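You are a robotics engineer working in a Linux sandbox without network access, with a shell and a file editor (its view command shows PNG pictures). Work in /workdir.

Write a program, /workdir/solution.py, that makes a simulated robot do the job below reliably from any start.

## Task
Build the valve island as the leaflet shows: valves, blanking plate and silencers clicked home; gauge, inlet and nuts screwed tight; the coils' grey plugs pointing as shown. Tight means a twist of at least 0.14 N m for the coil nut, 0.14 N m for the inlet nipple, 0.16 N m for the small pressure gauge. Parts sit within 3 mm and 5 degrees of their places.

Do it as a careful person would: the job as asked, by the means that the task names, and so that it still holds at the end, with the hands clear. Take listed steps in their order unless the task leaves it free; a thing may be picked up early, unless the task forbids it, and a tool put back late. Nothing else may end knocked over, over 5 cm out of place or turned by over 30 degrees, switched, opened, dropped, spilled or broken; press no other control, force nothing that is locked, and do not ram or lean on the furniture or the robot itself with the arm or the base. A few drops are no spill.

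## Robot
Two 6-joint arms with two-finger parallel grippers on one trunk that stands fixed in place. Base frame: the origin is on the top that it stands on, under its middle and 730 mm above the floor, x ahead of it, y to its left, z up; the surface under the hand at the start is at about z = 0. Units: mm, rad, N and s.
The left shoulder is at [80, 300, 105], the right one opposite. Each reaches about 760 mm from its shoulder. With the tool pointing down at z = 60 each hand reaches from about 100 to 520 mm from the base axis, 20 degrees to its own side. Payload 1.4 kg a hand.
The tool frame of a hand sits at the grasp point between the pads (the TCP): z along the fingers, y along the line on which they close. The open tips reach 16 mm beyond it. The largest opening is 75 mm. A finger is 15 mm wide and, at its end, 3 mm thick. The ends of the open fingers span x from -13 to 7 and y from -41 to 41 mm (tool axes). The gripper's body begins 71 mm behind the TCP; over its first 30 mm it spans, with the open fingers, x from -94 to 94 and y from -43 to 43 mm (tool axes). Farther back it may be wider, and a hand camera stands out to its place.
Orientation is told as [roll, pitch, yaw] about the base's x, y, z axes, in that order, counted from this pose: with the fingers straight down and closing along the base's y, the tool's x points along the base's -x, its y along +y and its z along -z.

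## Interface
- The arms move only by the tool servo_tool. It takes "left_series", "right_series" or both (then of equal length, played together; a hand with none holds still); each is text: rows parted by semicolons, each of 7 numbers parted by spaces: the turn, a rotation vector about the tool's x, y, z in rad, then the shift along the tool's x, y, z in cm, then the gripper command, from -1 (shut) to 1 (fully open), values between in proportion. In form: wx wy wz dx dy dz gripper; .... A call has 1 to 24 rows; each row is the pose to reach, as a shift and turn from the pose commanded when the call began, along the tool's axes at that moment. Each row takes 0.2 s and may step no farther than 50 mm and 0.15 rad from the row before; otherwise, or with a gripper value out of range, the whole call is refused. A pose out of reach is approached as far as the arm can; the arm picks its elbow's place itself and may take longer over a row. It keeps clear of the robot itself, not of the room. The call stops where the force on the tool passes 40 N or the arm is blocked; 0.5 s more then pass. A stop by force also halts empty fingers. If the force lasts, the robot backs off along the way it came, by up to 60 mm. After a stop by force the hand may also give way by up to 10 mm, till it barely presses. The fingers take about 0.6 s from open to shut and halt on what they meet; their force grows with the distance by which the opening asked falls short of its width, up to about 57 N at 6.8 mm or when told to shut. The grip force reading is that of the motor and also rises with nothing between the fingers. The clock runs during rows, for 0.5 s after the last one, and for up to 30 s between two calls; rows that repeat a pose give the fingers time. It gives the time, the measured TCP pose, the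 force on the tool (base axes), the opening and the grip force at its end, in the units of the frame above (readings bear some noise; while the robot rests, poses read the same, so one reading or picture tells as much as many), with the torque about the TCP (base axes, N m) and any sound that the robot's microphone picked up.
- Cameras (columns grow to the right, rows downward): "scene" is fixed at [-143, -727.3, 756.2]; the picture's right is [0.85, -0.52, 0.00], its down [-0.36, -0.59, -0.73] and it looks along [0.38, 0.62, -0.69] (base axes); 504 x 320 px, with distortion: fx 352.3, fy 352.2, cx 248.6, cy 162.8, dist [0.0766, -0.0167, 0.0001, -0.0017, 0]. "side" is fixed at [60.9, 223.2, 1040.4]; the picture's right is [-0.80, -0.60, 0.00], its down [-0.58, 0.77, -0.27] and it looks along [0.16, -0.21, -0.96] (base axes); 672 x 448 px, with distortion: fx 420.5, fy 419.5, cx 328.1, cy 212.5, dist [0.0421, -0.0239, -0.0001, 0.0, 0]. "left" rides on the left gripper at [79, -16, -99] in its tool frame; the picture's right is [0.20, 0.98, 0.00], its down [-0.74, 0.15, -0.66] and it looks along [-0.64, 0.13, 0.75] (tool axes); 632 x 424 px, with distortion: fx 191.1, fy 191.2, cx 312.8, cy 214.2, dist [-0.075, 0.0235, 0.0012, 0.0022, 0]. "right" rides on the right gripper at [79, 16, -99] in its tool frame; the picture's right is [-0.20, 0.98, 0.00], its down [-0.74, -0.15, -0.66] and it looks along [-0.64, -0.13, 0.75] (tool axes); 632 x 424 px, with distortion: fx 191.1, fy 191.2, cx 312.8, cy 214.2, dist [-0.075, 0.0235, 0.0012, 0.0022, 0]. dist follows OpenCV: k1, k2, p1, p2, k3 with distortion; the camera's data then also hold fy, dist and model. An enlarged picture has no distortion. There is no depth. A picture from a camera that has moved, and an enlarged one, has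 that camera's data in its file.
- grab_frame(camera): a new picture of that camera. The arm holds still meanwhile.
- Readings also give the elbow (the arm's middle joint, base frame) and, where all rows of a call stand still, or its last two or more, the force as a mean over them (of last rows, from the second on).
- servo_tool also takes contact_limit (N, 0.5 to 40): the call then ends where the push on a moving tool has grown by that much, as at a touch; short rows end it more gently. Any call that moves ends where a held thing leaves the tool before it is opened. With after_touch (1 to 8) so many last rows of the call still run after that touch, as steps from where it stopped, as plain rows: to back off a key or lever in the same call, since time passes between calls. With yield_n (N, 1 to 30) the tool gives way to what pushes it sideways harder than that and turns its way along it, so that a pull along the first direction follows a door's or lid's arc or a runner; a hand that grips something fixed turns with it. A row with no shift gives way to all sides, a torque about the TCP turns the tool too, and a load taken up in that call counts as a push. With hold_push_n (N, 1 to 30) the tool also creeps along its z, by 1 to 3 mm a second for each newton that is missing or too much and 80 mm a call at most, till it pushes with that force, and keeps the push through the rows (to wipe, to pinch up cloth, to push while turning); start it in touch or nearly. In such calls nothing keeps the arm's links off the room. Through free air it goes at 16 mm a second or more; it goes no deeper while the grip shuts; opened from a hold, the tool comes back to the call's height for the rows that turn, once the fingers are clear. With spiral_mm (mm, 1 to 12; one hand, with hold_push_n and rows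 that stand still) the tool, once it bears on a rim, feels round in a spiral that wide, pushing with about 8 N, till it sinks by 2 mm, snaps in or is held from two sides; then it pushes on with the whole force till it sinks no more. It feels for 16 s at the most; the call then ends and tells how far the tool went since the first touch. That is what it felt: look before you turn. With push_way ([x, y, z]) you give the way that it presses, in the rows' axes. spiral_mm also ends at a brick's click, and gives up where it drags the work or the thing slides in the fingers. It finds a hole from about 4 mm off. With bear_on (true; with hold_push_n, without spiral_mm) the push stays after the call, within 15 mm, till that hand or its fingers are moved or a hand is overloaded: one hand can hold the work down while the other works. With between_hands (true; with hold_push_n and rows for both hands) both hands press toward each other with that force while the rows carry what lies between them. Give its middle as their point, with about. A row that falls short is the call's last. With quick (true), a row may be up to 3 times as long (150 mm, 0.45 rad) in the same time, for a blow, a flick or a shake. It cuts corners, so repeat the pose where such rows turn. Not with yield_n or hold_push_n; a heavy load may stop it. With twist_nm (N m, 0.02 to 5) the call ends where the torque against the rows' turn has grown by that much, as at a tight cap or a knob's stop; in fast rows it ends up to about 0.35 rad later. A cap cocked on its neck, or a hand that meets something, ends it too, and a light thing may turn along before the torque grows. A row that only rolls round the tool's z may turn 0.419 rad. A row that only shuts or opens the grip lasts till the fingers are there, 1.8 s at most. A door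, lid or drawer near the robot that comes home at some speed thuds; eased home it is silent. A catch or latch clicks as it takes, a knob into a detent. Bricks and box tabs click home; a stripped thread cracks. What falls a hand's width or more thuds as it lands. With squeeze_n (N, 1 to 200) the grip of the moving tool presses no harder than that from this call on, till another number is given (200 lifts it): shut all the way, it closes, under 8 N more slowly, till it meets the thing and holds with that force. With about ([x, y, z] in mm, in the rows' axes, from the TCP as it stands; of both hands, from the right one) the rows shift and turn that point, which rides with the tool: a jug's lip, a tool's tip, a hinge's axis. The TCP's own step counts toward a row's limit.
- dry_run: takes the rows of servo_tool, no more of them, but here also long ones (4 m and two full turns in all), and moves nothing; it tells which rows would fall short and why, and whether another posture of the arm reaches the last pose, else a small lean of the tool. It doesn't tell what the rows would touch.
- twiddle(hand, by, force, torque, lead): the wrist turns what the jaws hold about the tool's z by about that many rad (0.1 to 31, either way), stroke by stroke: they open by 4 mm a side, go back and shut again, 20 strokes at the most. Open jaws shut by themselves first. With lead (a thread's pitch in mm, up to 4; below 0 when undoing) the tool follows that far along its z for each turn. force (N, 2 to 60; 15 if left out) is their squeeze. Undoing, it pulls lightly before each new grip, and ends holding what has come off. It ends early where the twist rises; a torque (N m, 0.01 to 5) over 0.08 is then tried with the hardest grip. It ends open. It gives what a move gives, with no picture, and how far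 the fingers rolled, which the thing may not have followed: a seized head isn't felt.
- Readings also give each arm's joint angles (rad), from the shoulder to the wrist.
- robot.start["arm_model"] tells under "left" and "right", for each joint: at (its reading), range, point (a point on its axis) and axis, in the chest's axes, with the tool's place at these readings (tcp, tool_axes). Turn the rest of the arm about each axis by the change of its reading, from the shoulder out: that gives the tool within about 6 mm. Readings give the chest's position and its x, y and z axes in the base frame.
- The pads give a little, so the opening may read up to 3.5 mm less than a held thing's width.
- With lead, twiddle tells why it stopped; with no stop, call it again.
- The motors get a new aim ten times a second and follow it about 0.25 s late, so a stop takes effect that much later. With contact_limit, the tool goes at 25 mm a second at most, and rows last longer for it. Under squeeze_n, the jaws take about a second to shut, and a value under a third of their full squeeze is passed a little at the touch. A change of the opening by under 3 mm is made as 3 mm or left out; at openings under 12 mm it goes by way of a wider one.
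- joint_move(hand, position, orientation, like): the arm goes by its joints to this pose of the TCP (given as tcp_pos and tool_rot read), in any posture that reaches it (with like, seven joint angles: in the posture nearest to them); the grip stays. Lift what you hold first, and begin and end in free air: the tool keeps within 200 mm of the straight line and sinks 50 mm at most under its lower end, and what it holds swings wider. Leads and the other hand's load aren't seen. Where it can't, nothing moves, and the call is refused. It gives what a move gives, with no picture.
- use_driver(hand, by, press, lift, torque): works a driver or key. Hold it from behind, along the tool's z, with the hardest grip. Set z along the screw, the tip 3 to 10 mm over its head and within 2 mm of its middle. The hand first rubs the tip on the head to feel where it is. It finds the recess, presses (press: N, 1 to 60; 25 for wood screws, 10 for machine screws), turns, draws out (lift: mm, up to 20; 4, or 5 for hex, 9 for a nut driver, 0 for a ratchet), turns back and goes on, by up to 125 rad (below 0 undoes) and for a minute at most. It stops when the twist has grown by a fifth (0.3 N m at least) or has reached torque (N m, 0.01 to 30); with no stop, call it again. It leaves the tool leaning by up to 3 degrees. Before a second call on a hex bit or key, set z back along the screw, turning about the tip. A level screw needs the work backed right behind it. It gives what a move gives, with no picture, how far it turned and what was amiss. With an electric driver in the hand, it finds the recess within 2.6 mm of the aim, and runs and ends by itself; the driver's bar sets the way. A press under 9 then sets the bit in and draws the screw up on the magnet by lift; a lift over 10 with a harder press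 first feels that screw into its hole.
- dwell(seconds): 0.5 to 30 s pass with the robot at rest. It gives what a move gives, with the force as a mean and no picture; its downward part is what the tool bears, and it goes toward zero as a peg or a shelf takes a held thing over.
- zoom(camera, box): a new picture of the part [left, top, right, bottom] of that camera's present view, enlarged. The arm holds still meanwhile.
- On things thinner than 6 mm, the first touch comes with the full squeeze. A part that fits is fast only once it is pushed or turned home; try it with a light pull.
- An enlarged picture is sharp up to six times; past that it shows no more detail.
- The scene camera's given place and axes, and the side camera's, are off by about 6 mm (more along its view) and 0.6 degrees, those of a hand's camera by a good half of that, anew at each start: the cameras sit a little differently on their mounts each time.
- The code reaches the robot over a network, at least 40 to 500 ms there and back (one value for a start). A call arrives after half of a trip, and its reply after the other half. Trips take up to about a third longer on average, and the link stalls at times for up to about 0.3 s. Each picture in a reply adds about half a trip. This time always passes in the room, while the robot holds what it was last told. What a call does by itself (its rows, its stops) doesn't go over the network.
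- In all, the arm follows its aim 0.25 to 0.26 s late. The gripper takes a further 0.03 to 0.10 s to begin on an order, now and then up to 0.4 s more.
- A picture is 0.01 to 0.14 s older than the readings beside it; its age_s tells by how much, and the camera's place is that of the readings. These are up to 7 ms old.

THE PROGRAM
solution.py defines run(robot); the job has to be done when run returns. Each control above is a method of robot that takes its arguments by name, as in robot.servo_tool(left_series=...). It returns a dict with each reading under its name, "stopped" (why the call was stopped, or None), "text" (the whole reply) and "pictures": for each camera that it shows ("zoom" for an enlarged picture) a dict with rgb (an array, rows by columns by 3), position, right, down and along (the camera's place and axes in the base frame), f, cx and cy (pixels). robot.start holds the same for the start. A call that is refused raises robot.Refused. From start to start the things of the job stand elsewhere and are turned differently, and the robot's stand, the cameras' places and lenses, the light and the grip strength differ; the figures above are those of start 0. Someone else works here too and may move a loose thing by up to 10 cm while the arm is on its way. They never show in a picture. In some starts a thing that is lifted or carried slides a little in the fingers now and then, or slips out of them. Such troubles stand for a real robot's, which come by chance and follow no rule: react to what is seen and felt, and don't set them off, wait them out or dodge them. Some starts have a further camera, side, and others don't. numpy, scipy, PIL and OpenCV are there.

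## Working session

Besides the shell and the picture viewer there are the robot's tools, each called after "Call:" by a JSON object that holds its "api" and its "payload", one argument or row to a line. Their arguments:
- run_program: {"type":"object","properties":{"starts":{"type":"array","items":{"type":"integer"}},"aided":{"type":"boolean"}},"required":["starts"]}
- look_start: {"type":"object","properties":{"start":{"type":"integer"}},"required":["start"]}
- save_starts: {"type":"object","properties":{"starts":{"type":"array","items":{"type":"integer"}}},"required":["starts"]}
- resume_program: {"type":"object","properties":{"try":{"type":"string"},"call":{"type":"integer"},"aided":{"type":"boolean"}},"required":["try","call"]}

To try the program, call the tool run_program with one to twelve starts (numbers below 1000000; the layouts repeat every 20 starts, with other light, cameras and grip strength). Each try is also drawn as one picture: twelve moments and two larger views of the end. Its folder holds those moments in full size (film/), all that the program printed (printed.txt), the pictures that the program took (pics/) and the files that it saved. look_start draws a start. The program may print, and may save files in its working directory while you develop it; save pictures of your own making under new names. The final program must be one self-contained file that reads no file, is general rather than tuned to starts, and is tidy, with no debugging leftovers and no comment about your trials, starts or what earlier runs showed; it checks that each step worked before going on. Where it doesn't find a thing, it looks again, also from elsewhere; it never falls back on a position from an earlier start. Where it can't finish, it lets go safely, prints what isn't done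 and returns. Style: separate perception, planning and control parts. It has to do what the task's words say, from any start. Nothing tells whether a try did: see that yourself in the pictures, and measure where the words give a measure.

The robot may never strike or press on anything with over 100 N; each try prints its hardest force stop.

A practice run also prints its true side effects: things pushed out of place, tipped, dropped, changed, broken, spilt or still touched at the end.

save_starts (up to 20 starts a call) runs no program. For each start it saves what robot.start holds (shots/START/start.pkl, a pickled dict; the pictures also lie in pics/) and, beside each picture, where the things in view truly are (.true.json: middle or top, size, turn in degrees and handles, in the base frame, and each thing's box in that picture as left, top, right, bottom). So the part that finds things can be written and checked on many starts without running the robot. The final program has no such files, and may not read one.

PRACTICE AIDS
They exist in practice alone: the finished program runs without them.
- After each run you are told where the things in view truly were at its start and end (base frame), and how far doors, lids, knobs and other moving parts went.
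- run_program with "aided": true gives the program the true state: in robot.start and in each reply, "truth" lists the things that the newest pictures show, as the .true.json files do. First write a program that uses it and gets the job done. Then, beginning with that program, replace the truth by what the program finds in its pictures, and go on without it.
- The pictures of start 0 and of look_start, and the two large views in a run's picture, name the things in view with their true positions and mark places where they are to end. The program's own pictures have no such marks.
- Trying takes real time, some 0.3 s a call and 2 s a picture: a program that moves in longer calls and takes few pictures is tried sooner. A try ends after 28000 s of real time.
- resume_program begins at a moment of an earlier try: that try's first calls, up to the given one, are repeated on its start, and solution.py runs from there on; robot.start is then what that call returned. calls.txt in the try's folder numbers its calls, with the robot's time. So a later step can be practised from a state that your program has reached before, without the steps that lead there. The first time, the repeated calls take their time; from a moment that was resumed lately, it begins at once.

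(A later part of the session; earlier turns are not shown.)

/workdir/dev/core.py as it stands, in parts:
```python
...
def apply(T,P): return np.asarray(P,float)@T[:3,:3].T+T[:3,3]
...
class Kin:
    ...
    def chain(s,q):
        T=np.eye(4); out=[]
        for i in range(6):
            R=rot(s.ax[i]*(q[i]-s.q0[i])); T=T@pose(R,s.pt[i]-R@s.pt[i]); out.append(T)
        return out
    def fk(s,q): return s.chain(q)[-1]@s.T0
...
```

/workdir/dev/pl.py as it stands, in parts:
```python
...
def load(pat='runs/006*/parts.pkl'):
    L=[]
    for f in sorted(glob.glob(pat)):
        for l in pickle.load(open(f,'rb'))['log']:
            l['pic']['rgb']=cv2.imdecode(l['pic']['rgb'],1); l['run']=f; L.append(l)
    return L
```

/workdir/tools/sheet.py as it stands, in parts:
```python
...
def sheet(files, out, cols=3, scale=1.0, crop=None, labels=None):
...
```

```bash
cd /workdir; cat dev/core.py dev/rig.py; cat solution.py; cat tools/sheet.py tools/truth.py dev/pl.py
```

```text
import numpy as np, cv2
from scipy.spatial.transform import Rotation
DOWN = np.diag([-1.0, 1.0, -1.0])
def unit(v):
    v=np.asarray(v,float); return v/max(np.linalg.norm(v),1e-12)
def rot(v): return cv2.Rodrigues(np.asarray(v,float))[0]
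def rotvec(R): return Rotation.from_matrix(R[:3,:3]).as_rotvec()
def pose(R=None,p=(0,0,0)):
    T=np.eye(4); 
    if R is not None: T[:3,:3]=R
    T[:3,3]=p; return T
def inv(T): return pose(T[:3,:3].T,-T[:3,:3].T@T[:3,3])
def apply(T,P): return np.asarray(P,float)@T[:3,:3].T+T[:3,3]
def tool_pose(p,rpy): return pose(Rotation.from_euler('xyz',rpy).as_matrix()@DOWN,p)
def tool_rpy(T): return Rotation.from_matrix(T[:3,:3]@DOWN).as_euler('xyz')
USED=[0,1,3,4,5,6]
class Kin:
    def __init__(s,m,chest):
        s.q0=np.array(m['at'])[USED]; s.lim=np.array(m['range'])[USED]
        s.pt=np.array(m['point'])[USED]+chest; s.ax=np.array([unit(a) for a in np.array(m['axis'])[USED]])
        u,_,vt=np.linalg.svd(np.array(m['tool_axes']).T)
        s.T0=pose(u@vt,np.array(m['tcp'])+chest)
    def chain(s,q):
        T=np.eye(4); out=[]
        for i in range(6):
            R=rot(s.ax[i]*(q[i]-s.q0[i])); T=T@pose(R,s.pt[i]-R@s.pt[i]); out.append(T)
        return out
    def fk(s,q): return s.chain(q)[-1]@s.T0
    def jac(s,q):
        ch=s.chain(q); T=ch[-1]@s.T0; J=np.zeros((6,6))
        for i in range(6):
            a=ch[i][:3,:3]@s.ax[i]; p=apply(ch[i],s.pt[i]); J[:3,i]=np.cross(a,T[:3,3]-p); J[3:,i]=a
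        return T,J
    def ik(s,T,q):
        q=np.array(q,float)
        for _ in range(60):
            F,J=s.jac(q); e=np.r_[T[:3,3]-F[:3,3],200*rotvec(T[:3,:3]@F[:3,:3].T)]
            if np.linalg.norm(e)<1e-3: return q
            J[3:]*=200
            d=np.linalg.solve(J.T@J+25*np.eye(6),J.T@e); q=np.clip(q+d*min(1,0.4/np.abs(d).max()),s.lim[:,0],s.lim[:,1])
        return None
def cam_pose(p): return pose(np.array([p['right'],p['down'],p['along']],float).T,p['position'])
def project(p,P,T=None):
    T=cam_pose(p) if T is None else T
    Q=apply(inv(T),np.atleast_2d(P)); x=Q[:,:2]/Q[:,2:]
    if 'dist' in p:
        k1,k2,p1,p2,k3=p['dist']; r2=(x**2).sum(1); g=1+k1*r2+k2*r2**2
        x=np.c_[x[:,0]*g+2*p1*x[:,0]*x[:,1]+p2*(r2+2*x[:,0]**2),x[:,1]*g+p1*(r2+2*x[:,1]**2)+2*p2*x[:,0]*x[:,1]]
    return x*[p['f'],p.get('fy',p['f'])]+[p['cx'],p['cy']]
from core import *
import pickle
class A:
    def __init__(s,robot,hand):
        S=robot.start; s.r=robot; s.h=hand; s.K=Kin(S['arm_model'][hand],np.array(S['chest position'])); s.take(S); s.cmd=s.T.copy(); s.g=1
        s.pic=S['pictures'][hand]; s.X=inv(s.T)@cam_pose(s.pic)
    def take(s,r):
        s.last={k:v for k,v in r.items() if k not in('truth','text','pictures')}; s.T=tool_pose(r[s.h+'_tcp_pos'],r[s.h+'_tool_rot']); s.q=np.array(r[s.h+'_joint angles'])[USED]; return r
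    def jm(s,T):
        r=s.take(s.r.joint_move(hand=s.h,position=[float(x) for x in T[:3,3]],orientation=[float(x) for x in tool_rpy(T)])); s.cmd=T.copy(); return r
    def rows(s,Ts,g=None,**k):
        if g is not None: s.g=g
        txt=';'.join(' '.join('%.5f'%x for x in [*rotvec(inv(s.cmd)@T),*((inv(s.cmd)@T)[:3,3]/10),s.g]) for T in Ts)
        r=s.take(s.r.servo_tool(**{s.h+'_series':txt},**k)); s.cmd=Ts[-1].copy() if not r['stopped'] else s.T.copy(); return r
    def line(s,T,v=15,g=None,hold=0,**k):
        E=inv(s.cmd)@T; w=rotvec(E); n=int(max(1,np.ceil(np.linalg.norm(E[:3,3])/v),np.ceil(np.linalg.norm(w)/0.14)))
        return s.rows([s.cmd@pose(rot(w*t),E[:3,3]*t) for t in np.arange(1,n+1)/n]+[T]*hold,g,**k)
    def zoom(s,box):
        z=s.r.zoom(camera=s.h,box=[int(x) for x in box])['pictures']['zoom']; z['rgb']=cv2.imencode('.png',z['rgb'])[1]; return z
def down(p,yaw=0,tilt=(0,0)): return pose(rot([*tilt,0])@rot([0,0,yaw])@DOWN,p)
import sys; sys.path[:0]=['/workdir/dev','/workdir/tools']
from rig import *
def run(robot):
    S=robot.start; pics=[]; arms=[A(robot,'left'),A(robot,'right')]
    for a in arms:
        sg=1 if a.h=='left' else -1
        def P(r,phi,z,roll,tilt=0): return pose(rot([0,0,-sg*phi])@rot([0,-tilt,0])@rot([0,0,roll])@DOWN,[60+r*np.cos(phi),sg*(300-r*np.sin(phi)),z])
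        a.jm(P(300,0,155,0))
        for k,T in enumerate([P(320,f,150,1.6) for f in(-.45,0.05,.55,1.0)]+[P(210,f,160,0) for f in(1.1,.5,-.2)]+[P(320,f,150,-1.6) for f in(-.45,.05,.55,1.0)]+[P(330,.75,200,0,.45)]):
            a.jm(T); pics.append(dict(hand=a.h,tag='survey' if k<11 else 'leaf',r=a.last,pic=a.zoom([130,0,490,240] if k<11 else [130,20,490,260])))
        a.jm(P(300,0,155,0))
    if abs(S['pictures']['scene']['position'][0]+9.4)<15 and abs(S['pictures']['scene']['position'][1]+155)<15:
      R=arms[1]
      for roll in(0,np.pi/2,-np.pi/2):
        T=pose(rot([0,0,0.93])@rot([0,-1.97,0])@rot([0,0,roll])@DOWN,[350,30,350])
        R.jm(T)
        for g in(1,-1):
            R.rows([T,T],g)
            p=S['pictures']['scene']; uv=project(p,apply(T,[0,0,-70]))[0]
            z=robot.zoom(camera='scene',box=[int(uv[0]-60),int(uv[1]-60),int(uv[0]+60),int(uv[1]+60)])['pictures']['zoom']; z['rgb']=cv2.imencode('.png',z['rgb'])[1]
            pics.append(dict(hand='scene',tag='gripper',r=R.last,pic=z))
    pickle.dump(dict(log=pics,start=S),open('parts.pkl','wb'))
import sys, cv2, numpy as np
def sheet(files, out, cols=3, scale=1.0, crop=None, labels=None):
    ims=[]
    for i,f in enumerate(files):
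        im=cv2.imread(f) if isinstance(f,str) else f
        if im is None: im=np.zeros((50,50,3),np.uint8)
        if crop: im=im[crop[1]:crop[3],crop[0]:crop[2]]
        im=cv2.resize(im,None,fx=scale,fy=scale,interpolation=cv2.INTER_CUBIC if scale>1 else cv2.INTER_AREA)
        lab=labels[i] if labels else (f[-30:] if isinstance(f,str) else str(i))
        im=im.copy()
        cv2.putText(im,lab,(3,14),cv2.FONT_HERSHEY_SIMPLEX,0.45,(0,255,255),1)
        ims.append(im)
    h=max(i.shape[0] for i in ims); w=max(i.shape[1] for i in ims)
    rows=(len(ims)+cols-1)//cols
    S=np.zeros((rows*h,cols*w,3),np.uint8)
    for k,im in enumerate(ims):
        S[k//cols*h:k//cols*h+im.shape[0],k%cols*w:k%cols*w+im.shape[1]]=im
    cv2.imwrite(out,S)
if __name__=='__main__':
    sheet(sys.argv[4:],sys.argv[1],int(sys.argv[2]),float(sys.argv[3]))
import json,glob
def truth(s):
    T={}
    for f in glob.glob(f'/workdir/shots/{s}/pics/*.true.json'):
        for t in json.load(open(f))['things']:
            T[(t['name'],tuple(t['centre']))]=t
    return [T[k] for k in sorted(T)]
import pickle,sys,glob; sys.path[:0]=['tools','dev']
from sheet import sheet
from fit import *
def load(pat='runs/006*/parts.pkl'):
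    L=[]
    for f in sorted(glob.glob(pat)):
        for l in pickle.load(open(f,'rb'))['log']:
            l['pic']['rgb']=cv2.imdecode(l['pic']['rgb'],1); l['run']=f; L.append(l)
    return L
```

```bash
cd /workdir; cat dev/fit.py dev/t2.py
```

```text
from core import *
class Solid:
    """Convex frustum along z."""
    def __init__(s, ring, z0, z1, colour, top=None, smooth=False, place=None, edges=True):
        ring=np.asarray(ring,float); top=ring if top is None else np.asarray(top,float); n=len(ring)
        V=np.r_[np.c_[ring,np.full(n,z0)],np.c_[top,np.full(n,z1)]]
        if place is not None: V=apply(place,V)
        s.V=V; s.n=n; s.colour=colour; s.smooth=smooth; s.has_edges=edges
        s.faces=[[i,(i+1)%n,n+(i+1)%n,n+i] for i in range(n)]+[list(range(n))[::-1],list(range(n,2*n))]
        N=[]
        for f in s.faces:
            P=V[f]; N.append(unit(np.cross(P,np.roll(P,-1,0)).sum(0)))
        s.N=np.array(N); s.d=np.array([s.N[k]@V[f].mean(0) for k,f in enumerate(s.faces)])
        s.c=V.mean(0); s.r=np.linalg.norm(V-s.c,axis=1).max()
    def edge_list(s):
        n=s.n
        for i in range(n):
            j=(i+1)%n
            yield s.V[i],s.V[j],s.N[i],s.N[n],False
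            yield s.V[n+i],s.V[n+j],s.N[i],s.N[n+1],False
            yield s.V[i],s.V[n+i],s.N[i-1 if i else n-1],s.N[i],s.smooth
def circle(r,c=(0,0),n=32,phase=0.0):
    a=phase+2*np.pi*np.arange(n)/n; return np.c_[np.cos(a),np.sin(a)]*r+c
def rect(x0,x1,y0,y1): return np.array([[x0,y0],[x1,y0],[x1,y1],[x0,y1]],float)
def box(x0,x1,y0,y1,z0,z1,colour,**k): return Solid(rect(x0,x1,y0,y1),z0,z1,colour,**k)
def cyl(d,z0,z1,colour,c=(0,0),d1=None,n=32,**k):
    return Solid(circle(d/2,c,n),z0,z1,colour,None if d1 is None else circle(d1/2,c,n),True,**k)
class Mark:
    def __init__(s,ring,z,colour,up=1,place=None):
        s.V=np.c_[ring,np.full(len(ring),z)]; s.N=np.array([0,0,float(up)]); s.colour=colour
        if place is not None: s.V=apply(place,s.V); s.N=place[:3,:3]@s.N
    def edge_list(s):
        for a,b in zip(s.V,np.roll(s.V,-1,0)): yield a,b,s.N,s.N,False
class Shape:
    def __init__(s,solids,marks=(),step=2.0,counts=None):
        s.solids=solids; s.marks=marks; rows=[]; s.counts=[]
        k=0
        for idx,o in enumerate([*solids,*marks]):
            if not getattr(o,'has_edges',True): continue
            for a,b,n1,n2,sm in o.edge_list():
                L=np.linalg.norm(b-a); m=max(1,int(round(L/step))) if counts is None else counts[k]; k+=1; s.counts.append(m)
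                for t in (np.arange(m)+.5)/m: rows.append([*(a+t*(b-a)),*unit(b-a),*n1,*n2,sm,L/m,idx])
        E=np.array(rows); s.P,s.D,s.N1,s.N2,s.smooth,s.len,s.owner=E[:,:3],E[:,3:6],E[:,6:9],E[:,9:12],E[:,12]>0,E[:,13],E[:,14].astype(int)
        s.V=np.concatenate([o.V for o in solids])
    def hides(s,P,eye,margin=0.15):
        out=np.zeros(len(P),bool); D=eye-P; L2=(D*D).sum(1)
        for o in s.solids:
            t=np.clip(((o.c-P)*D).sum(1)/L2,0,1); near=np.nonzero((((P+t[:,None]*D-o.c)**2).sum(1)<(o.r+max(0,-margin))**2)&~out)[0]
            if not len(near): continue
            a=P[near]@o.N.T-(o.d-margin); b=D[near]@o.N.T; b[np.abs(b)<1e-9]=1e-9; t=-a/b
            out[near]=np.maximum(np.where(b<0,t,0).max(1),0)<np.where(b>0,t,1).min(1).clip(None,1)
        return out
    def visible(s,eye):
        W=eye-s.P; W/=np.linalg.norm(W,axis=1)[:,None]; a=(W*s.N1).sum(1); b=(W*s.N2).sum(1)
        i=np.nonzero(np.where(s.smooth,a*b<0,np.maximum(a,b)>0.08))[0]
        i=i[~s.hides(s.P[i],eye)]
        return i
class Picture:
    def __init__(s,p):
        s.rgb=p['rgb']; s.f=p['f']; s.c=np.array([p['cx'],p['cy']]); s.T=cam_pose(p); s.raw=p
        u,_,vt=np.linalg.svd(s.T[:3,:3]); s.T[:3,:3]=u@vt
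        s.h,s.w=s.rgb.shape[:2]; s._tone=None
    @property
    def tone(s):
        if s._tone is None: s._tone=cv2.GaussianBlur(np.log(s.rgb.astype(np.float32)+25),(0,0),0.8)
        return s._tone
    def pix(s,Q): return Q[...,:2]/Q[...,2:]*s.f+s.c
    def inside(s,uv,m=2): return (uv[...,0]>m)&(uv[...,1]>m)&(uv[...,0]<s.w-1-m)&(uv[...,1]<s.h-1-m)
def find_edges(pic,uv,nrm,reach):
    step=max(0.7,reach/14); off=np.arange(-int(reach/step)-2,int(reach/step)+3)*step
    tan=np.c_[-nrm[:,1],nrm[:,0]]; prof=0
    for k in(-1.5,0,1.5):
        xy=(uv[:,None]+off[None,:,None]*nrm[:,None]+k*tan[:,None]).astype(np.float32)
        prof=prof+cv2.remap(pic.tone,xy[...,0],xy[...,1],cv2.INTER_LINEAR,borderMode=cv2.BORDER_REPLICATE)/3
    g=np.linalg.norm(prof[:,2:]-prof[:,:-2],axis=2)/(2*min(step,1.5))
    a,b,c=g[:,:-2],g[:,1:-1],g[:,2:]
    peak=(b>a)&(b>=c); at=off[2:-2]+step*0.5*(a-c)/np.minimum(a-2*b+c,-1e-9)*peak
    return at,np.where(peak,b*b/(b*b+0.04**2),0)
def skew(v): return np.array([[0,-v[2],v[1]],[v[2],0,-v[0]],[-v[1],v[0],0]])
def nudge(T,d): return T@pose(rot(d[3:]),d[:3])
def edge_terms(shape,pic,C,reach,blockers=()):
    """C: shape in camera frame."""
    eye=inv(C)[:3,3]; i=shape.visible(eye)
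    Q=apply(C,shape.P[i]); keep=(Q[:,2]>20)&pic.inside(pic.pix(Q))
    for b,B in blockers:
        keep[keep]=~b.hides(apply(inv(B),Q[keep]),inv(B)[:3,3],-0.7)
    i=i[keep]; Q=Q[keep]
    if len(i)<4: return None
    uv=pic.pix(Q); t=pic.pix(Q+0.01*shape.D[i]@C[:3,:3].T)-uv; L=np.linalg.norm(t,axis=1)+1e-12; nrm=np.c_[-t[:,1],t[:,0]]/L[:,None]
    w=shape.len[i]*np.clip(L/0.01*Q[:,2]/pic.f,0,1)
    at,st=find_edges(pic,uv,nrm,reach)
    g=np.c_[nrm,-(nrm*Q[:,:2]).sum(1)/Q[:,2]]*(pic.f/Q[:,2:])@C[:3,:3]
    J=np.c_[g,np.cross(shape.P[i],g)]
    return dict(i=i,uv=uv,nrm=nrm,w=w,at=at,st=st,J=J,g=g,scale=pic.f/Q[:,2])
def match(t,d,sig):
    e=t['at']-(t['J']@d)[:,None]; k=t['st']*np.exp(-0.5*(e/sig)**2); j=k.argmax(1); r=np.arange(len(j))
    return e[r,j],k[r,j]
def fit(shape,views,T,sigmas=(8,4,2,1.2),prior=(20,20,20,.3,.3,.3)):
    """views: (picture, camera pose, blockers)"""
    T0=T.copy(); Wp=np.diag(1/np.array(prior,float)**2)
    for sig in sigmas:
        terms=[t for t in(edge_terms(shape,p,inv(Tc)@T,2.5*sig,[(b,inv(Tc)@B) for b,B in bl]) for p,Tc,bl in views) if t]
        if not terms: return T,0,None
        d=np.zeros(6); E=inv(T0)@T; e0=np.r_[E[:3,3],rotvec(E)]
        for _ in range(6):
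            H=Wp.copy(); b=-Wp@(e0+d); sc=0; tot=0
            for t in terms:
                e,k=match(t,d,sig); w=k*t['w']/sig**2/4; H+=(t['J']*w[:,None]).T@t['J']; b+=t['J'].T@(w*e); sc+=k@t['w']; tot+=t['w'].sum()
            d=d+np.linalg.solve(H,b)
        T=nudge(T,d)
    return T,sc/tot,H
def draw(pic,shape,C,col=(255,0,255),im=None,k=1,blockers=()):
    if im is None: im=cv2.resize(np.ascontiguousarray(pic.rgb[...,::-1]),None,fx=k,fy=k,interpolation=cv2.INTER_CUBIC)
    i=shape.visible(inv(C)[:3,3]); Q=apply(C,shape.P[i]); Q=Q[Q[:,2]>10]
    for b,B in blockers: Q=Q[~b.hides(apply(inv(B),Q),inv(B)[:3,3],-0.7)]
    for u,v in (pic.pix(Q)+.5)*k-.5: cv2.circle(im,(int(round(u*16)),int(round(v*16))),10,col,-1,cv2.LINE_AA,4)
    return im
def shift_search(shape,pic,C,reach,blockers=(),rolls=(0,),keep=3,n=250):
    """camera-side turns that bring the model's edges onto the picture's"""
    i=shape.visible(inv(C)[:3,3]); Q=apply(C,shape.P[i]); ok=(Q[:,2]>20)&pic.inside(pic.pix(Q))
    for b,B in blockers: ok[ok]=~b.hides(apply(inv(B),Q[ok]),inv(B)[:3,3],-0.7)
    i=i[ok]
    if len(i)<8: return [C]
    i=i[np.searchsorted(np.cumsum(shape.len[i]),(np.arange(n)+.5)/n*shape.len[i].sum())]
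    Q=apply(C,shape.P[i]); Dq=shape.D[i]@C[:3,:3].T
    k=max(1.0,reach/14); small=cv2.resize(pic.tone,None,fx=1/k,fy=1/k,interpolation=cv2.INTER_AREA); small=cv2.GaussianBlur(small,(0,0),0.6)
    gx=cv2.Sobel(small,cv2.CV_32F,1,0)/8; gy=cv2.Sobel(small,cv2.CV_32F,0,1)/8
    maps=[]
    for a in np.arange(8)*np.pi/8:
        g=((gx*np.cos(a)+gy*np.sin(a))**2).sum(2); maps.append(g/(g+0.08**2))
    maps=np.array(maps); 
    w=unit(Q.mean(0)); e1=unit(np.cross([0,1,0],w)); e2=np.cross(w,e1); m=int(reach/k); g=np.arange(-m,m+1)*k/pic.f*w[2]**1.5
    out=[]
    for r in rolls:
        R0=rot(w*r); uv=pic.pix(Q@R0.T); t=pic.pix((Q+.01*Dq)@R0.T)-uv; b=np.round((np.arctan2(t[:,1],t[:,0])+np.pi/2)/(np.pi/8)).astype(int)%8
        V=(g[:,None,None]*e1+g[None,:,None]*e2).reshape(-1,3); Rs=Rotation.from_rotvec(V).as_matrix()@R0
        U=np.round((pic.pix(np.einsum('kij,nj->kni',Rs,Q))+.5)/k-.5).astype(int)
        S=maps[b[None],U[...,1].clip(0,small.shape[0]-1),U[...,0].clip(0,small.shape[1]-1)].mean(1).reshape(len(g),len(g)).astype(np.float32)
        pk=np.nonzero((S>=cv2.dilate(S,np.ones((3,3)))).ravel())[0]
        out+=[(S.ravel()[j],Rs[j]) for j in pk]
    out.sort(key=lambda x:-x[0])
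    return [pose(R)@C for _,R in out[:keep]]
def bundle(make,par,views,sigmas=(2,1.5,1,1),fixed=(),prior=(20,20,20,.3,.3,.3),verbose=True):
    """views: [picture, C, blockers]; returns par"""
    par=dict(par); names=[k for k in par if k not in fixed]
    for sig in sigmas:
        sh=make(par,None); dP=[]
        for k in names:
            q=dict(par); q[k]+=0.01; dP.append((make(q,sh.counts).P-sh.P)/0.01)
        dP=np.array(dP); n=len(names)
        terms=[edge_terms(sh,v[0],v[1],2.5*sig,v[2]) for v in views]
        for t in terms:
            if t: t['J']=np.c_[t['J'],np.einsum('knj,nj->nk',dP[:,t['i']],t['g'])]
        d=[np.zeros(6) for v in views]; x=np.zeros(n)
        for _ in range(5):
            Hs=np.eye(n)/2**2; bs=-x/2**2; keep=[]; scs=[]
            for t,di in zip(terms,d):
                if not t: keep.append(None); continue
                e,k=match(t,np.r_[di,x],sig); w=k*t['w']/sig**2/4; H=(t['J']*w[:,None]).T@t['J']; b=t['J'].T@(w*e); scs.append(k@t['w']/t['w'].sum())
                A=np.linalg.inv(H[:6,:6]+np.diag(1/np.array(prior)**2)); Hs+=H[6:,6:]-H[6:,:6]@A@H[:6,6:]; bs+=b[6:]-H[6:,:6]@A@b[:6]; keep.append((A,H[:6,6:],b[:6]))
            dx=np.linalg.solve(Hs,bs); x+=dx
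            for di,kp in zip(d,keep):
                if kp: di+=kp[0]@(kp[2]-kp[1]@dx)
        for v,di in zip(views,d): v[1]=nudge(v[1],di)
        for k,xi in zip(names,x): par[k]+=xi
        if verbose: print(sig,round(np.mean(scs),3),{k:round(float(par[k]),2) for k in names})
    return par
import pickle,sys,glob,time; sys.path[:0]=['tools','dev']
from fit import *
from sheet import sheet
def make(p,counts=None):
    S=[box(-146,146,-p['fw'],p['fw'],0,p['f0'],'alu'),box(-p['bl'],p['bl'],-p['bw'],p['bw'],p['f0'],p['h'],'alu')]
    M=[Mark(circle(p['di']/2,(p['xi'],0),24),p['h'],'hole'),Mark(circle(p['dg']/2,(p['xg'],0),24),p['h'],'hole'),Mark(rect(p['t0'],p['t1'],p['t2'],p['t3']),p['h'],'blue')]
    for s in(-1,1):
        M.append(Mark(circle(p['ds']/2,(p['xs'],s*p['ys']),16),p['h'],'hole'))
        for k in range(4): S.append(cyl(p['d'],p['h'],p['hs'],'brass',(p['x0']+k*p['pitch'],s*p['y']),n=16,d1=p['d1']))
    return Shape(S,M,4.0,counts)
par=dict(fw=49.8,f0=8.6,bl=141.8,bw=33.7,h=33.6,di=14,xi=123.8,dg=10.15,xg=-121.7,t0=112.2,t1=136.1,t2=-32,t3=-14.3,ds=6.25,xs=88.1,ys=21,d=7,d1=7.9,hs=40,x0=-75.15,pitch=42.05,y=15)
if __name__=='__main__':
  sh=make(par); views=[]; meta=[]
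  for run in('runs/005_start26','runs/005_start32'):
    D=pickle.load(open(run+'/cal.pkl','rb')); man=D['start']['truth'][0]; M=pose(rot([0,0,np.radians(man['yaw'])]),[*man['centre'][:2],0])
    for l in D['log']:
        p=Picture(l['pic']); C=inv(p.T)@M
        res=[fit(sh,[(p,np.eye(4),[])],c,(8,5,3,2,1.2)) for c in shift_search(sh,p,C,0.14*p.f,rolls=(-.08,-.04,0,.04,.08))]
        C,sc,_=max(res,key=lambda r:r[1]); views.append([p,C,[]]); meta.append(dict(run=run,sc=sc,M=M,**{k:l[k] for k in l if k!='pic'},Tc=p.T)); p._tone=None
  print(np.round([m['sc'] for m in meta],2))
  good=[v for v,m in zip(views,meta) if m['sc']>0.5]
  par=bundle(make,par,good[::2],(1.5,1,1,1,1,1,1),fixed=('hs',))
  sh=make(par)
  for v,m in zip(views,meta): m['C'],m['sc'],m['H']=fit(sh,[(v[0],np.eye(4),[])],v[1],(3,2,1,1)); v[0]._tone=None
  pickle.dump(meta,open('dev/cal_meta.pkl','wb'))
  sheet([draw(views[i][0],sh,meta[i]['C'],k=1.5) for i in(1,5,41,90)],'v/a.png',2,1)
```

View /workdir/start0/pics/000_scene.png

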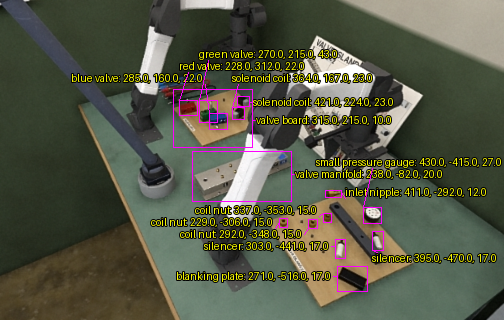

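```bash
cd /workdir; cat > /tmp/a.py <<'E'
import sys; sys.path[:0]=['tools','dev']
from pl import *
L=load('runs/009_start4*/parts.pkl')
leaf=[l for l in L if l['tag']=='leaf']
print(len(L),len(leaf))
sheet([l['pic']['rgb'][...,:] for l in leaf],'v/leaf.png',4,0.7,labels=[l['run'][9:16]+l['hand'] for l in leaf])
E
python /tmp/a.py
```

```text
216 18
```

View /workdir/v/leaf.png

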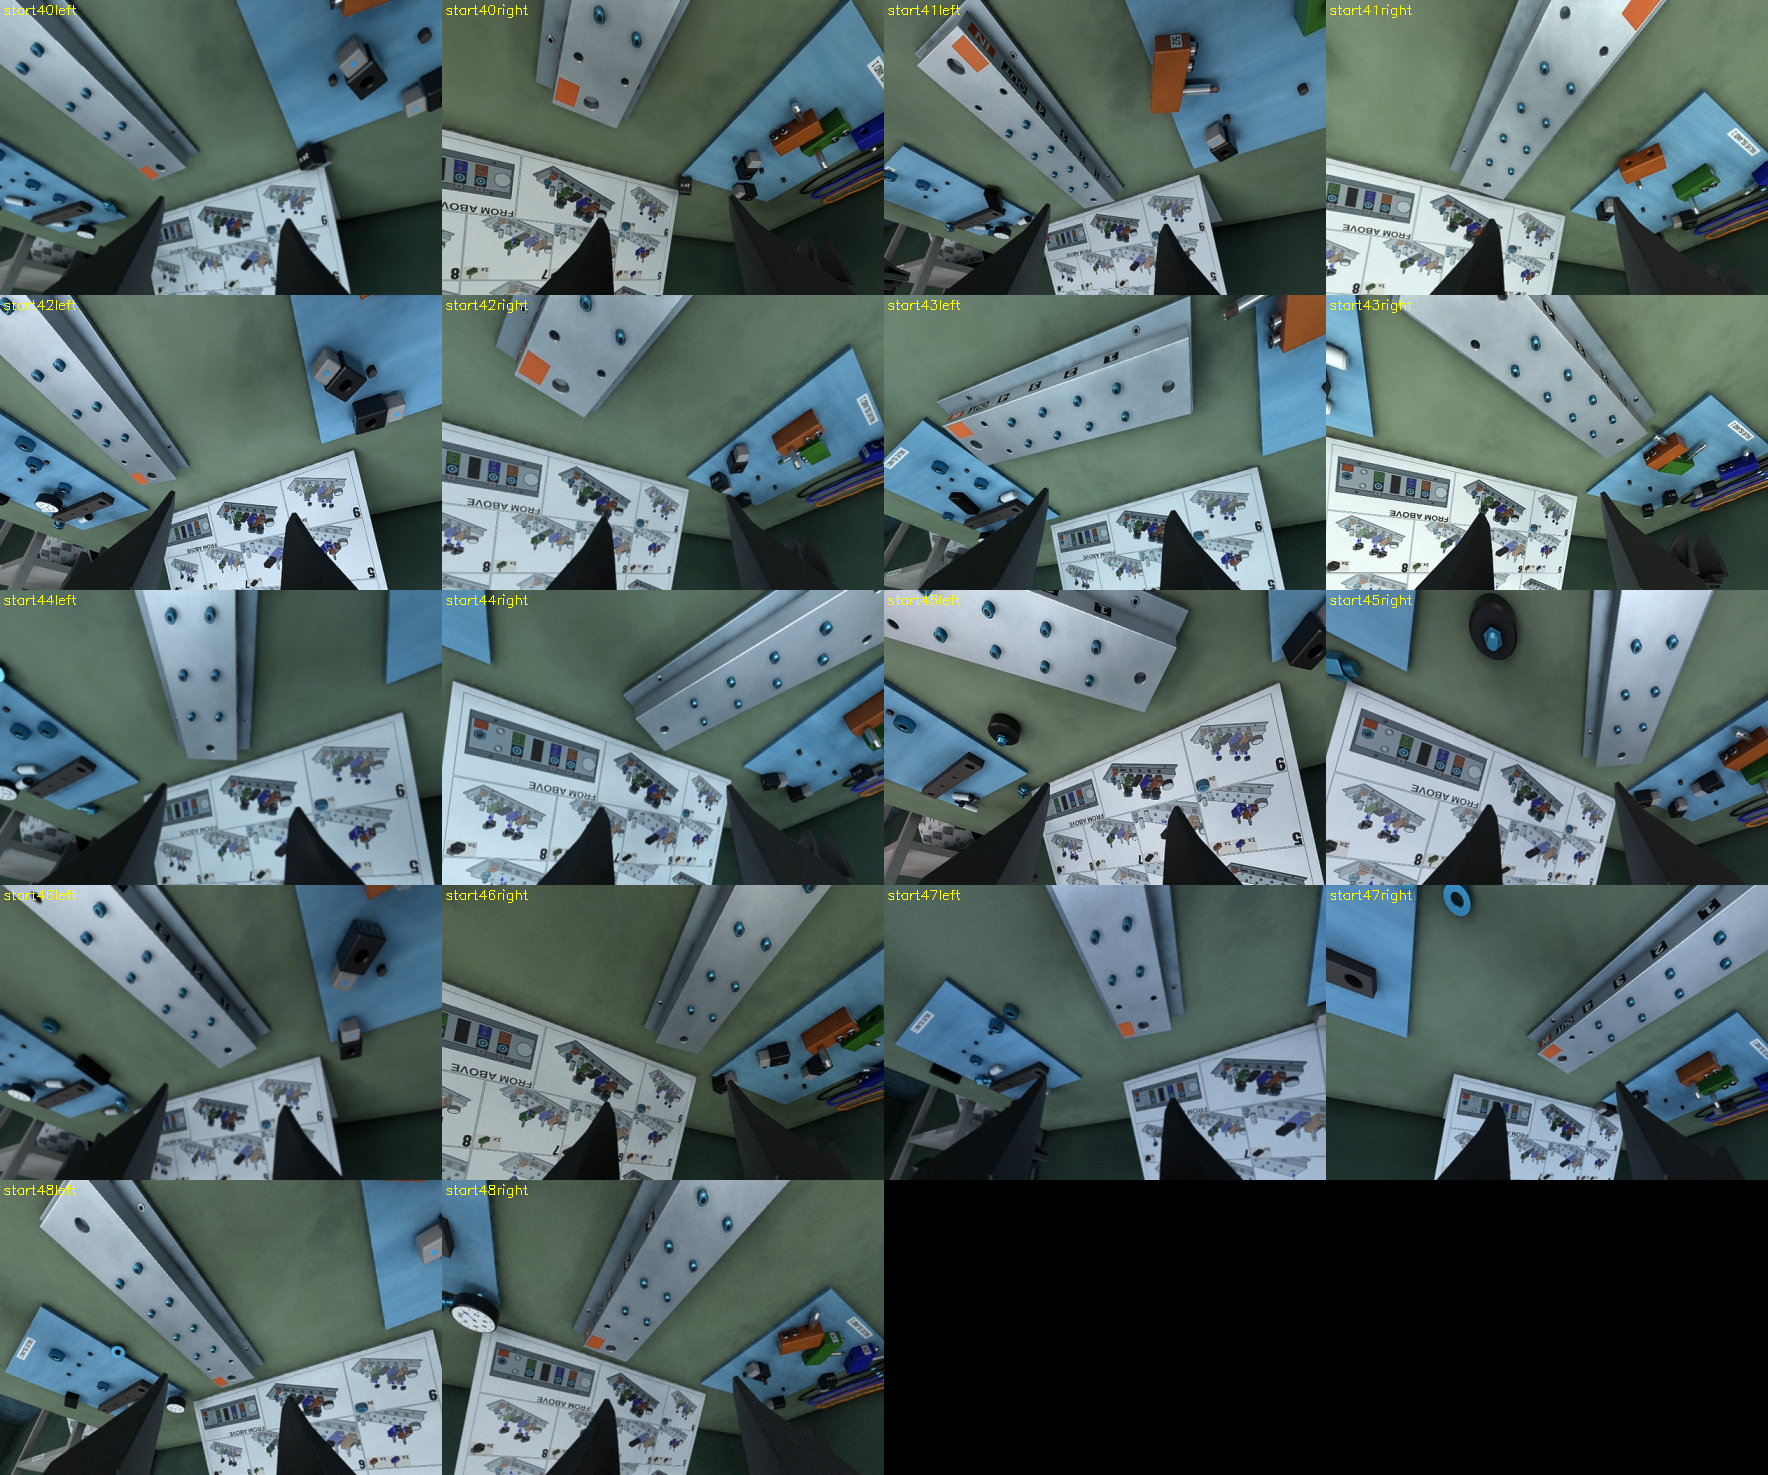

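```bash
cd /workdir; cat > /tmp/a.py <<'E'
import sys; sys.path[:0]=['tools','dev']
from pl import *
L=load('runs/009_start4*/parts.pkl')
leaf=[l for l in L if l['tag']=='leaf' and l['hand']=='right']
cs=[(40,240),(60,290),(50,250),(110,270),(130,220),(120,240),(40,230),(250,320),(150,270)]
ims=[]
for l,(x,y) in zip(leaf,cs):
    im=np.ascontiguousarray(l['pic']['rgb'][...,::-1]); im=cv2.copyMakeBorder(im,100,100,120,120,cv2.BORDER_CONSTANT)
    ims.append(im[y+100-60:y+100+60,x+120-120:x+120+120][::-1,::-1])
sheet(ims,'v/leaf.png',3,2.3,labels=[l['run'][9:16] for l in leaf])
E
python /tmp/a.py
```

```text
(no output)
```

View /workdir/v/leaf.png

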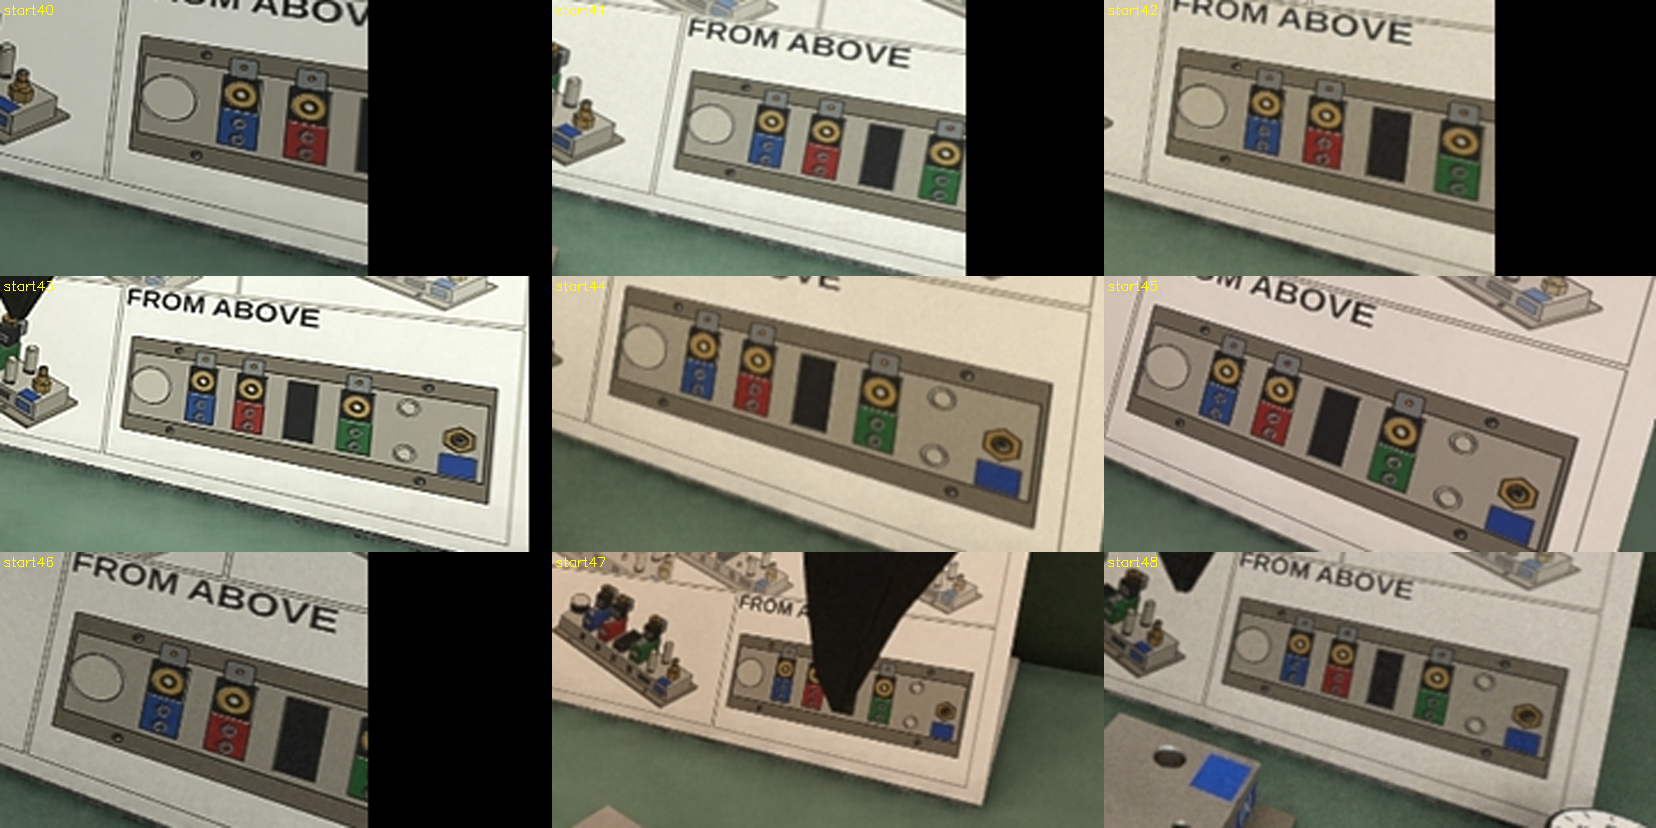

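```bash
cd /workdir; cat > /tmp/a.py <<'E'
import sys; sys.path[:0]=['tools','dev']
from pl import *
L=load('runs/009_start40/parts.pkl')
S=[l for l in L if l['tag']=='survey']
sheet([l['pic']['rgb'][...,::-1] for l in [S[i] for i in (0,1,5,8,11,12,16,18,19)]],'v/a.png',3,1)
E
python /tmp/a.py
```

```text
(no output)
```

View /workdir/v/a.png

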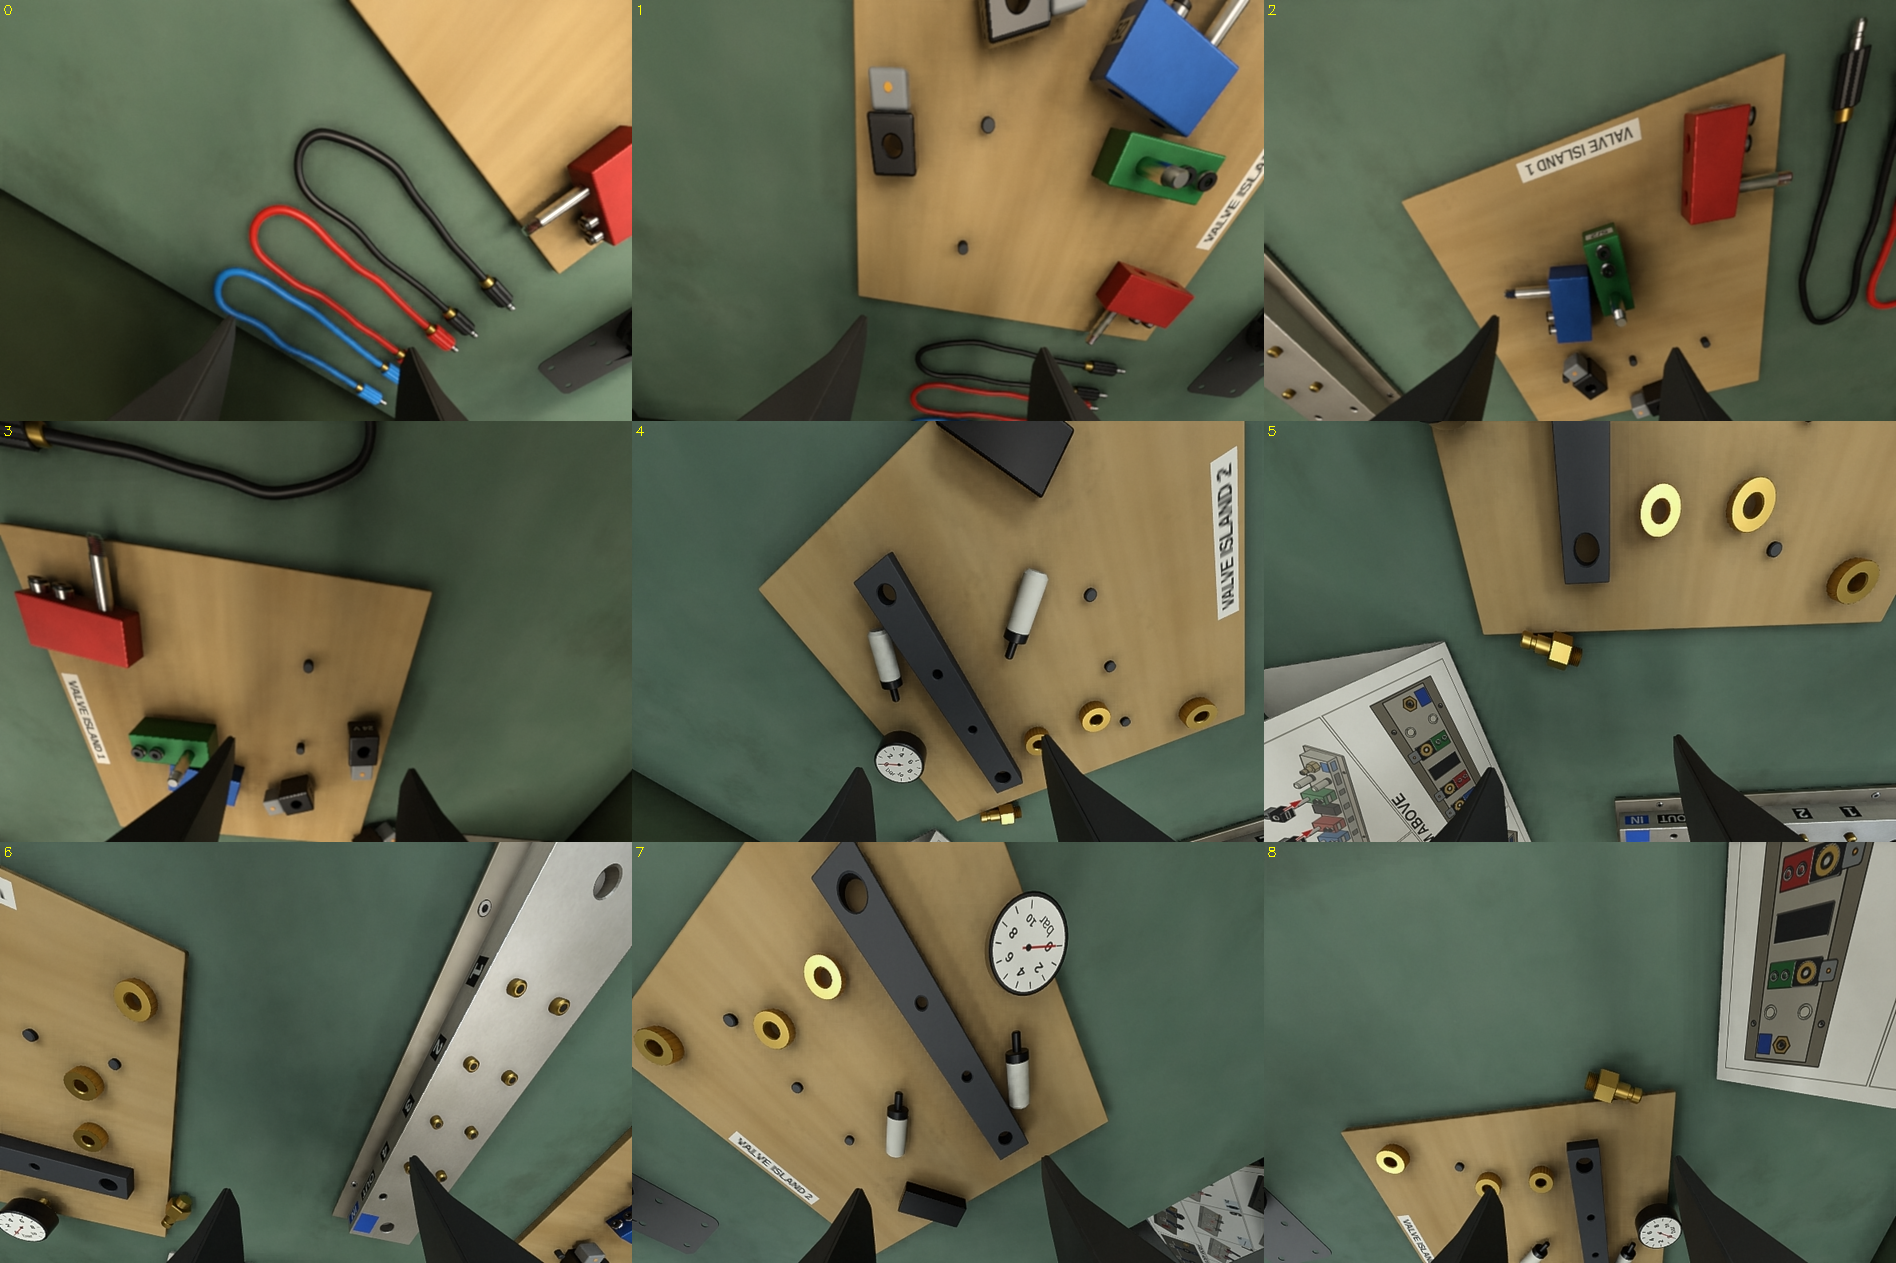

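```bash
cd /workdir; cat > /tmp/a.py <<'E'
import sys,pickle; sys.path[:0]=['tools','dev']
from core import *
np.set_printoptions(precision=3,suppress=True,linewidth=170)
for s in (0,5,11):
  S=pickle.load(open(f'shots/{s}/start.pkl','rb'))
  for h in ('left','right'):
    K=Kin(S['arm_model'][h],np.array(S['chest position']))
    if s==0 and h=='left': print(S['arm_model'][h]); print(S['text'][:3000])
    q=np.array([0,np.pi/2,0,0,np.pi/2,0])*0
    q=np.zeros(6); ch=K.chain(q)
    if s==0 or h=='left':
      print(s,h,S['chest position'])
      for i in range(6): print(i,apply(ch[i],K.pt[i]),ch[i][:3,:3]@K.ax[i])
      print(K.fk(q)[:3].ravel())
D=pickle.load(open('runs/008_start19/fine.pkl','rb')); print(type(D), D.keys() if isinstance(D,dict) else (len(D),D[0]))
E
python /tmp/a.py
```

```text
{'at': [0.00716, 0.44541, 0.0, 1.2809, 1.431, 1.56573, 0.00855], 'range': [[-2.58309, 3.01942], [-1.53589, 2.05949], [0.0, 0.0], [0.03491, 3.05433], [-1.53589, 1.53589], [0.03491, 3.10669], [-2.05949, 2.05949]], 'point': [[60.0, 300.0, -40.9], [80.0, 299.8, 0.0], [80.0, 299.8, 0.0], [193.8, 299.0, 238.3], [445.1, 297.2, 259.6], [483.4, 297.0, 185.0], [443.4, 297.1, 150.3]], 'axis': [[0.0, 0.0, -1.0], [0.0072, 1.0, 0.0], [0.0, 0.0, 0.0], [0.0072, 1.0, 0.0], [0.0072, 1.0, 0.0], [0.9999, -0.0072, -0.0158], [0.0158, 0.005, 0.9999]], 'slides': [False, False, False, False, False, False, False], 'tcp': [397.3, 296.4, 20.0], 'tool_axes': [[-0.9999, -0.0013, 0.0158], [-0.0014, 1.0, -0.005], [-0.0158, -0.005, -0.9999]]}
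time_s: 0.0
left_tcp_pos: [397.4, 296.5, 124.9]
left_tool_rot: [-0.005, 0.015, 0.002]
left_contact_force: [-0.3, 0.5, -0.2]
left_moment: [0.0, 0.03, -0.04]
left_finger_gap: 75.0
left_grip_force: 0.0
left_joint angles: [0.007, 0.445, 0.0, 1.281, 1.431, 1.566, 0.009]
left_elbow: [194.0, 298.9, 343.0]
right_tcp_pos: [398.6, -295.9, 127.0]
right_tool_rot: [0.006, 0.019, 0.002]
right_contact_force: [0.7, -0.2, 1.0]
right_moment: [0.01, -0.03, 0.01]
right_finger_gap: 75.0
right_grip_force: 0.0
right_joint angles: [0.009, 0.456, 0.0, 1.26, 1.445, 1.566, 0.007]
right_elbow: [196.0, -299.0, 341.9]
chest position: [0.1, -0.0, 104.9]
chest axes: [[1.0, 0.0, 0.0], [0.0, 1.0, 0.0], [0.0, 0.0, 1.0]]
0 left [0.1, -0.0, 104.9]
0 [ 60.1 300.   64. ] [ 0.  0. -1.]
1 [ 80.101 299.943 104.9  ] [ 0.  1. -0.]
2 [ 80.134 299.963 368.979] [0. 1. 0.]
3 [ 20.167 299.974 613.954] [ 0.  1. -0.]
4 [-19.301 300.052 687.943] [-1.  0.  0.]
5 [ 20.144 264.722 687.931] [0. 1. 0.]
[  1.      0.     -0.     64.17   -0.     -0.     -1.    133.705  -0.      1.     -0.    687.935]
0 right [0.1, -0.0, 104.9]
0 [  60.1 -300.    64. ] [0. 0. 1.]
1 [  80.101 -299.975  104.9  ] [0. 1. 0.]
2 [  80.06  -299.984  368.947] [ 0.  1. -0.]
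3 [  20.121 -299.967  613.996] [0. 1. 0.]
4 [ -19.355 -299.997  687.979] [ 1. -0. -0.]
5 [  20.197 -264.756  687.928] [ 0.  1. -0.]
[   1.      -0.       0.      64.165   -0.       0.       1.    -133.713   -0.      -1.       0.     687.973]
5 left [0.0, -0.0, 105.1]
0 [ 60.  300.   64.2] [ 0.  0. -1.]
1 [ 80.001 299.961 105.1  ] [-0.  1.  0.]
2 [ 79.981 299.962 369.16 ] [-0.  1.  0.]
3 [ 20.012 299.976 614.167] [-0.  1. -0.]
4 [-19.453 299.98  688.256] [-1. -0.  0.]
5 [ 20.007 264.749 688.249] [-0.  1.  0.]
[  1.      0.      0.     64.004   0.     -0.     -1.    133.717  -0.      1.     -0.    688.254]
11 left [-0.1, -0.1, 104.8]
0 [ 59.9 299.9  63.9] [ 0.  0. -1.]
1 [ 79.901 299.871 104.8  ] [0. 1. 0.]
2 [ 79.92  299.842 368.855] [ 0.  1. -0.]
3 [ 19.993 299.911 613.793] [0. 1. 0.]
4 [-19.506 299.944 687.769] [-1.  0.  0.]
5 [ 19.918 264.606 687.714] [-0.  1.  0.]
[  1.      0.      0.     63.943   0.     -0.     -1.    133.694  -0.      1.     -0.    687.771]
<class 'dict'> dict_keys(['log', 'start'])
```

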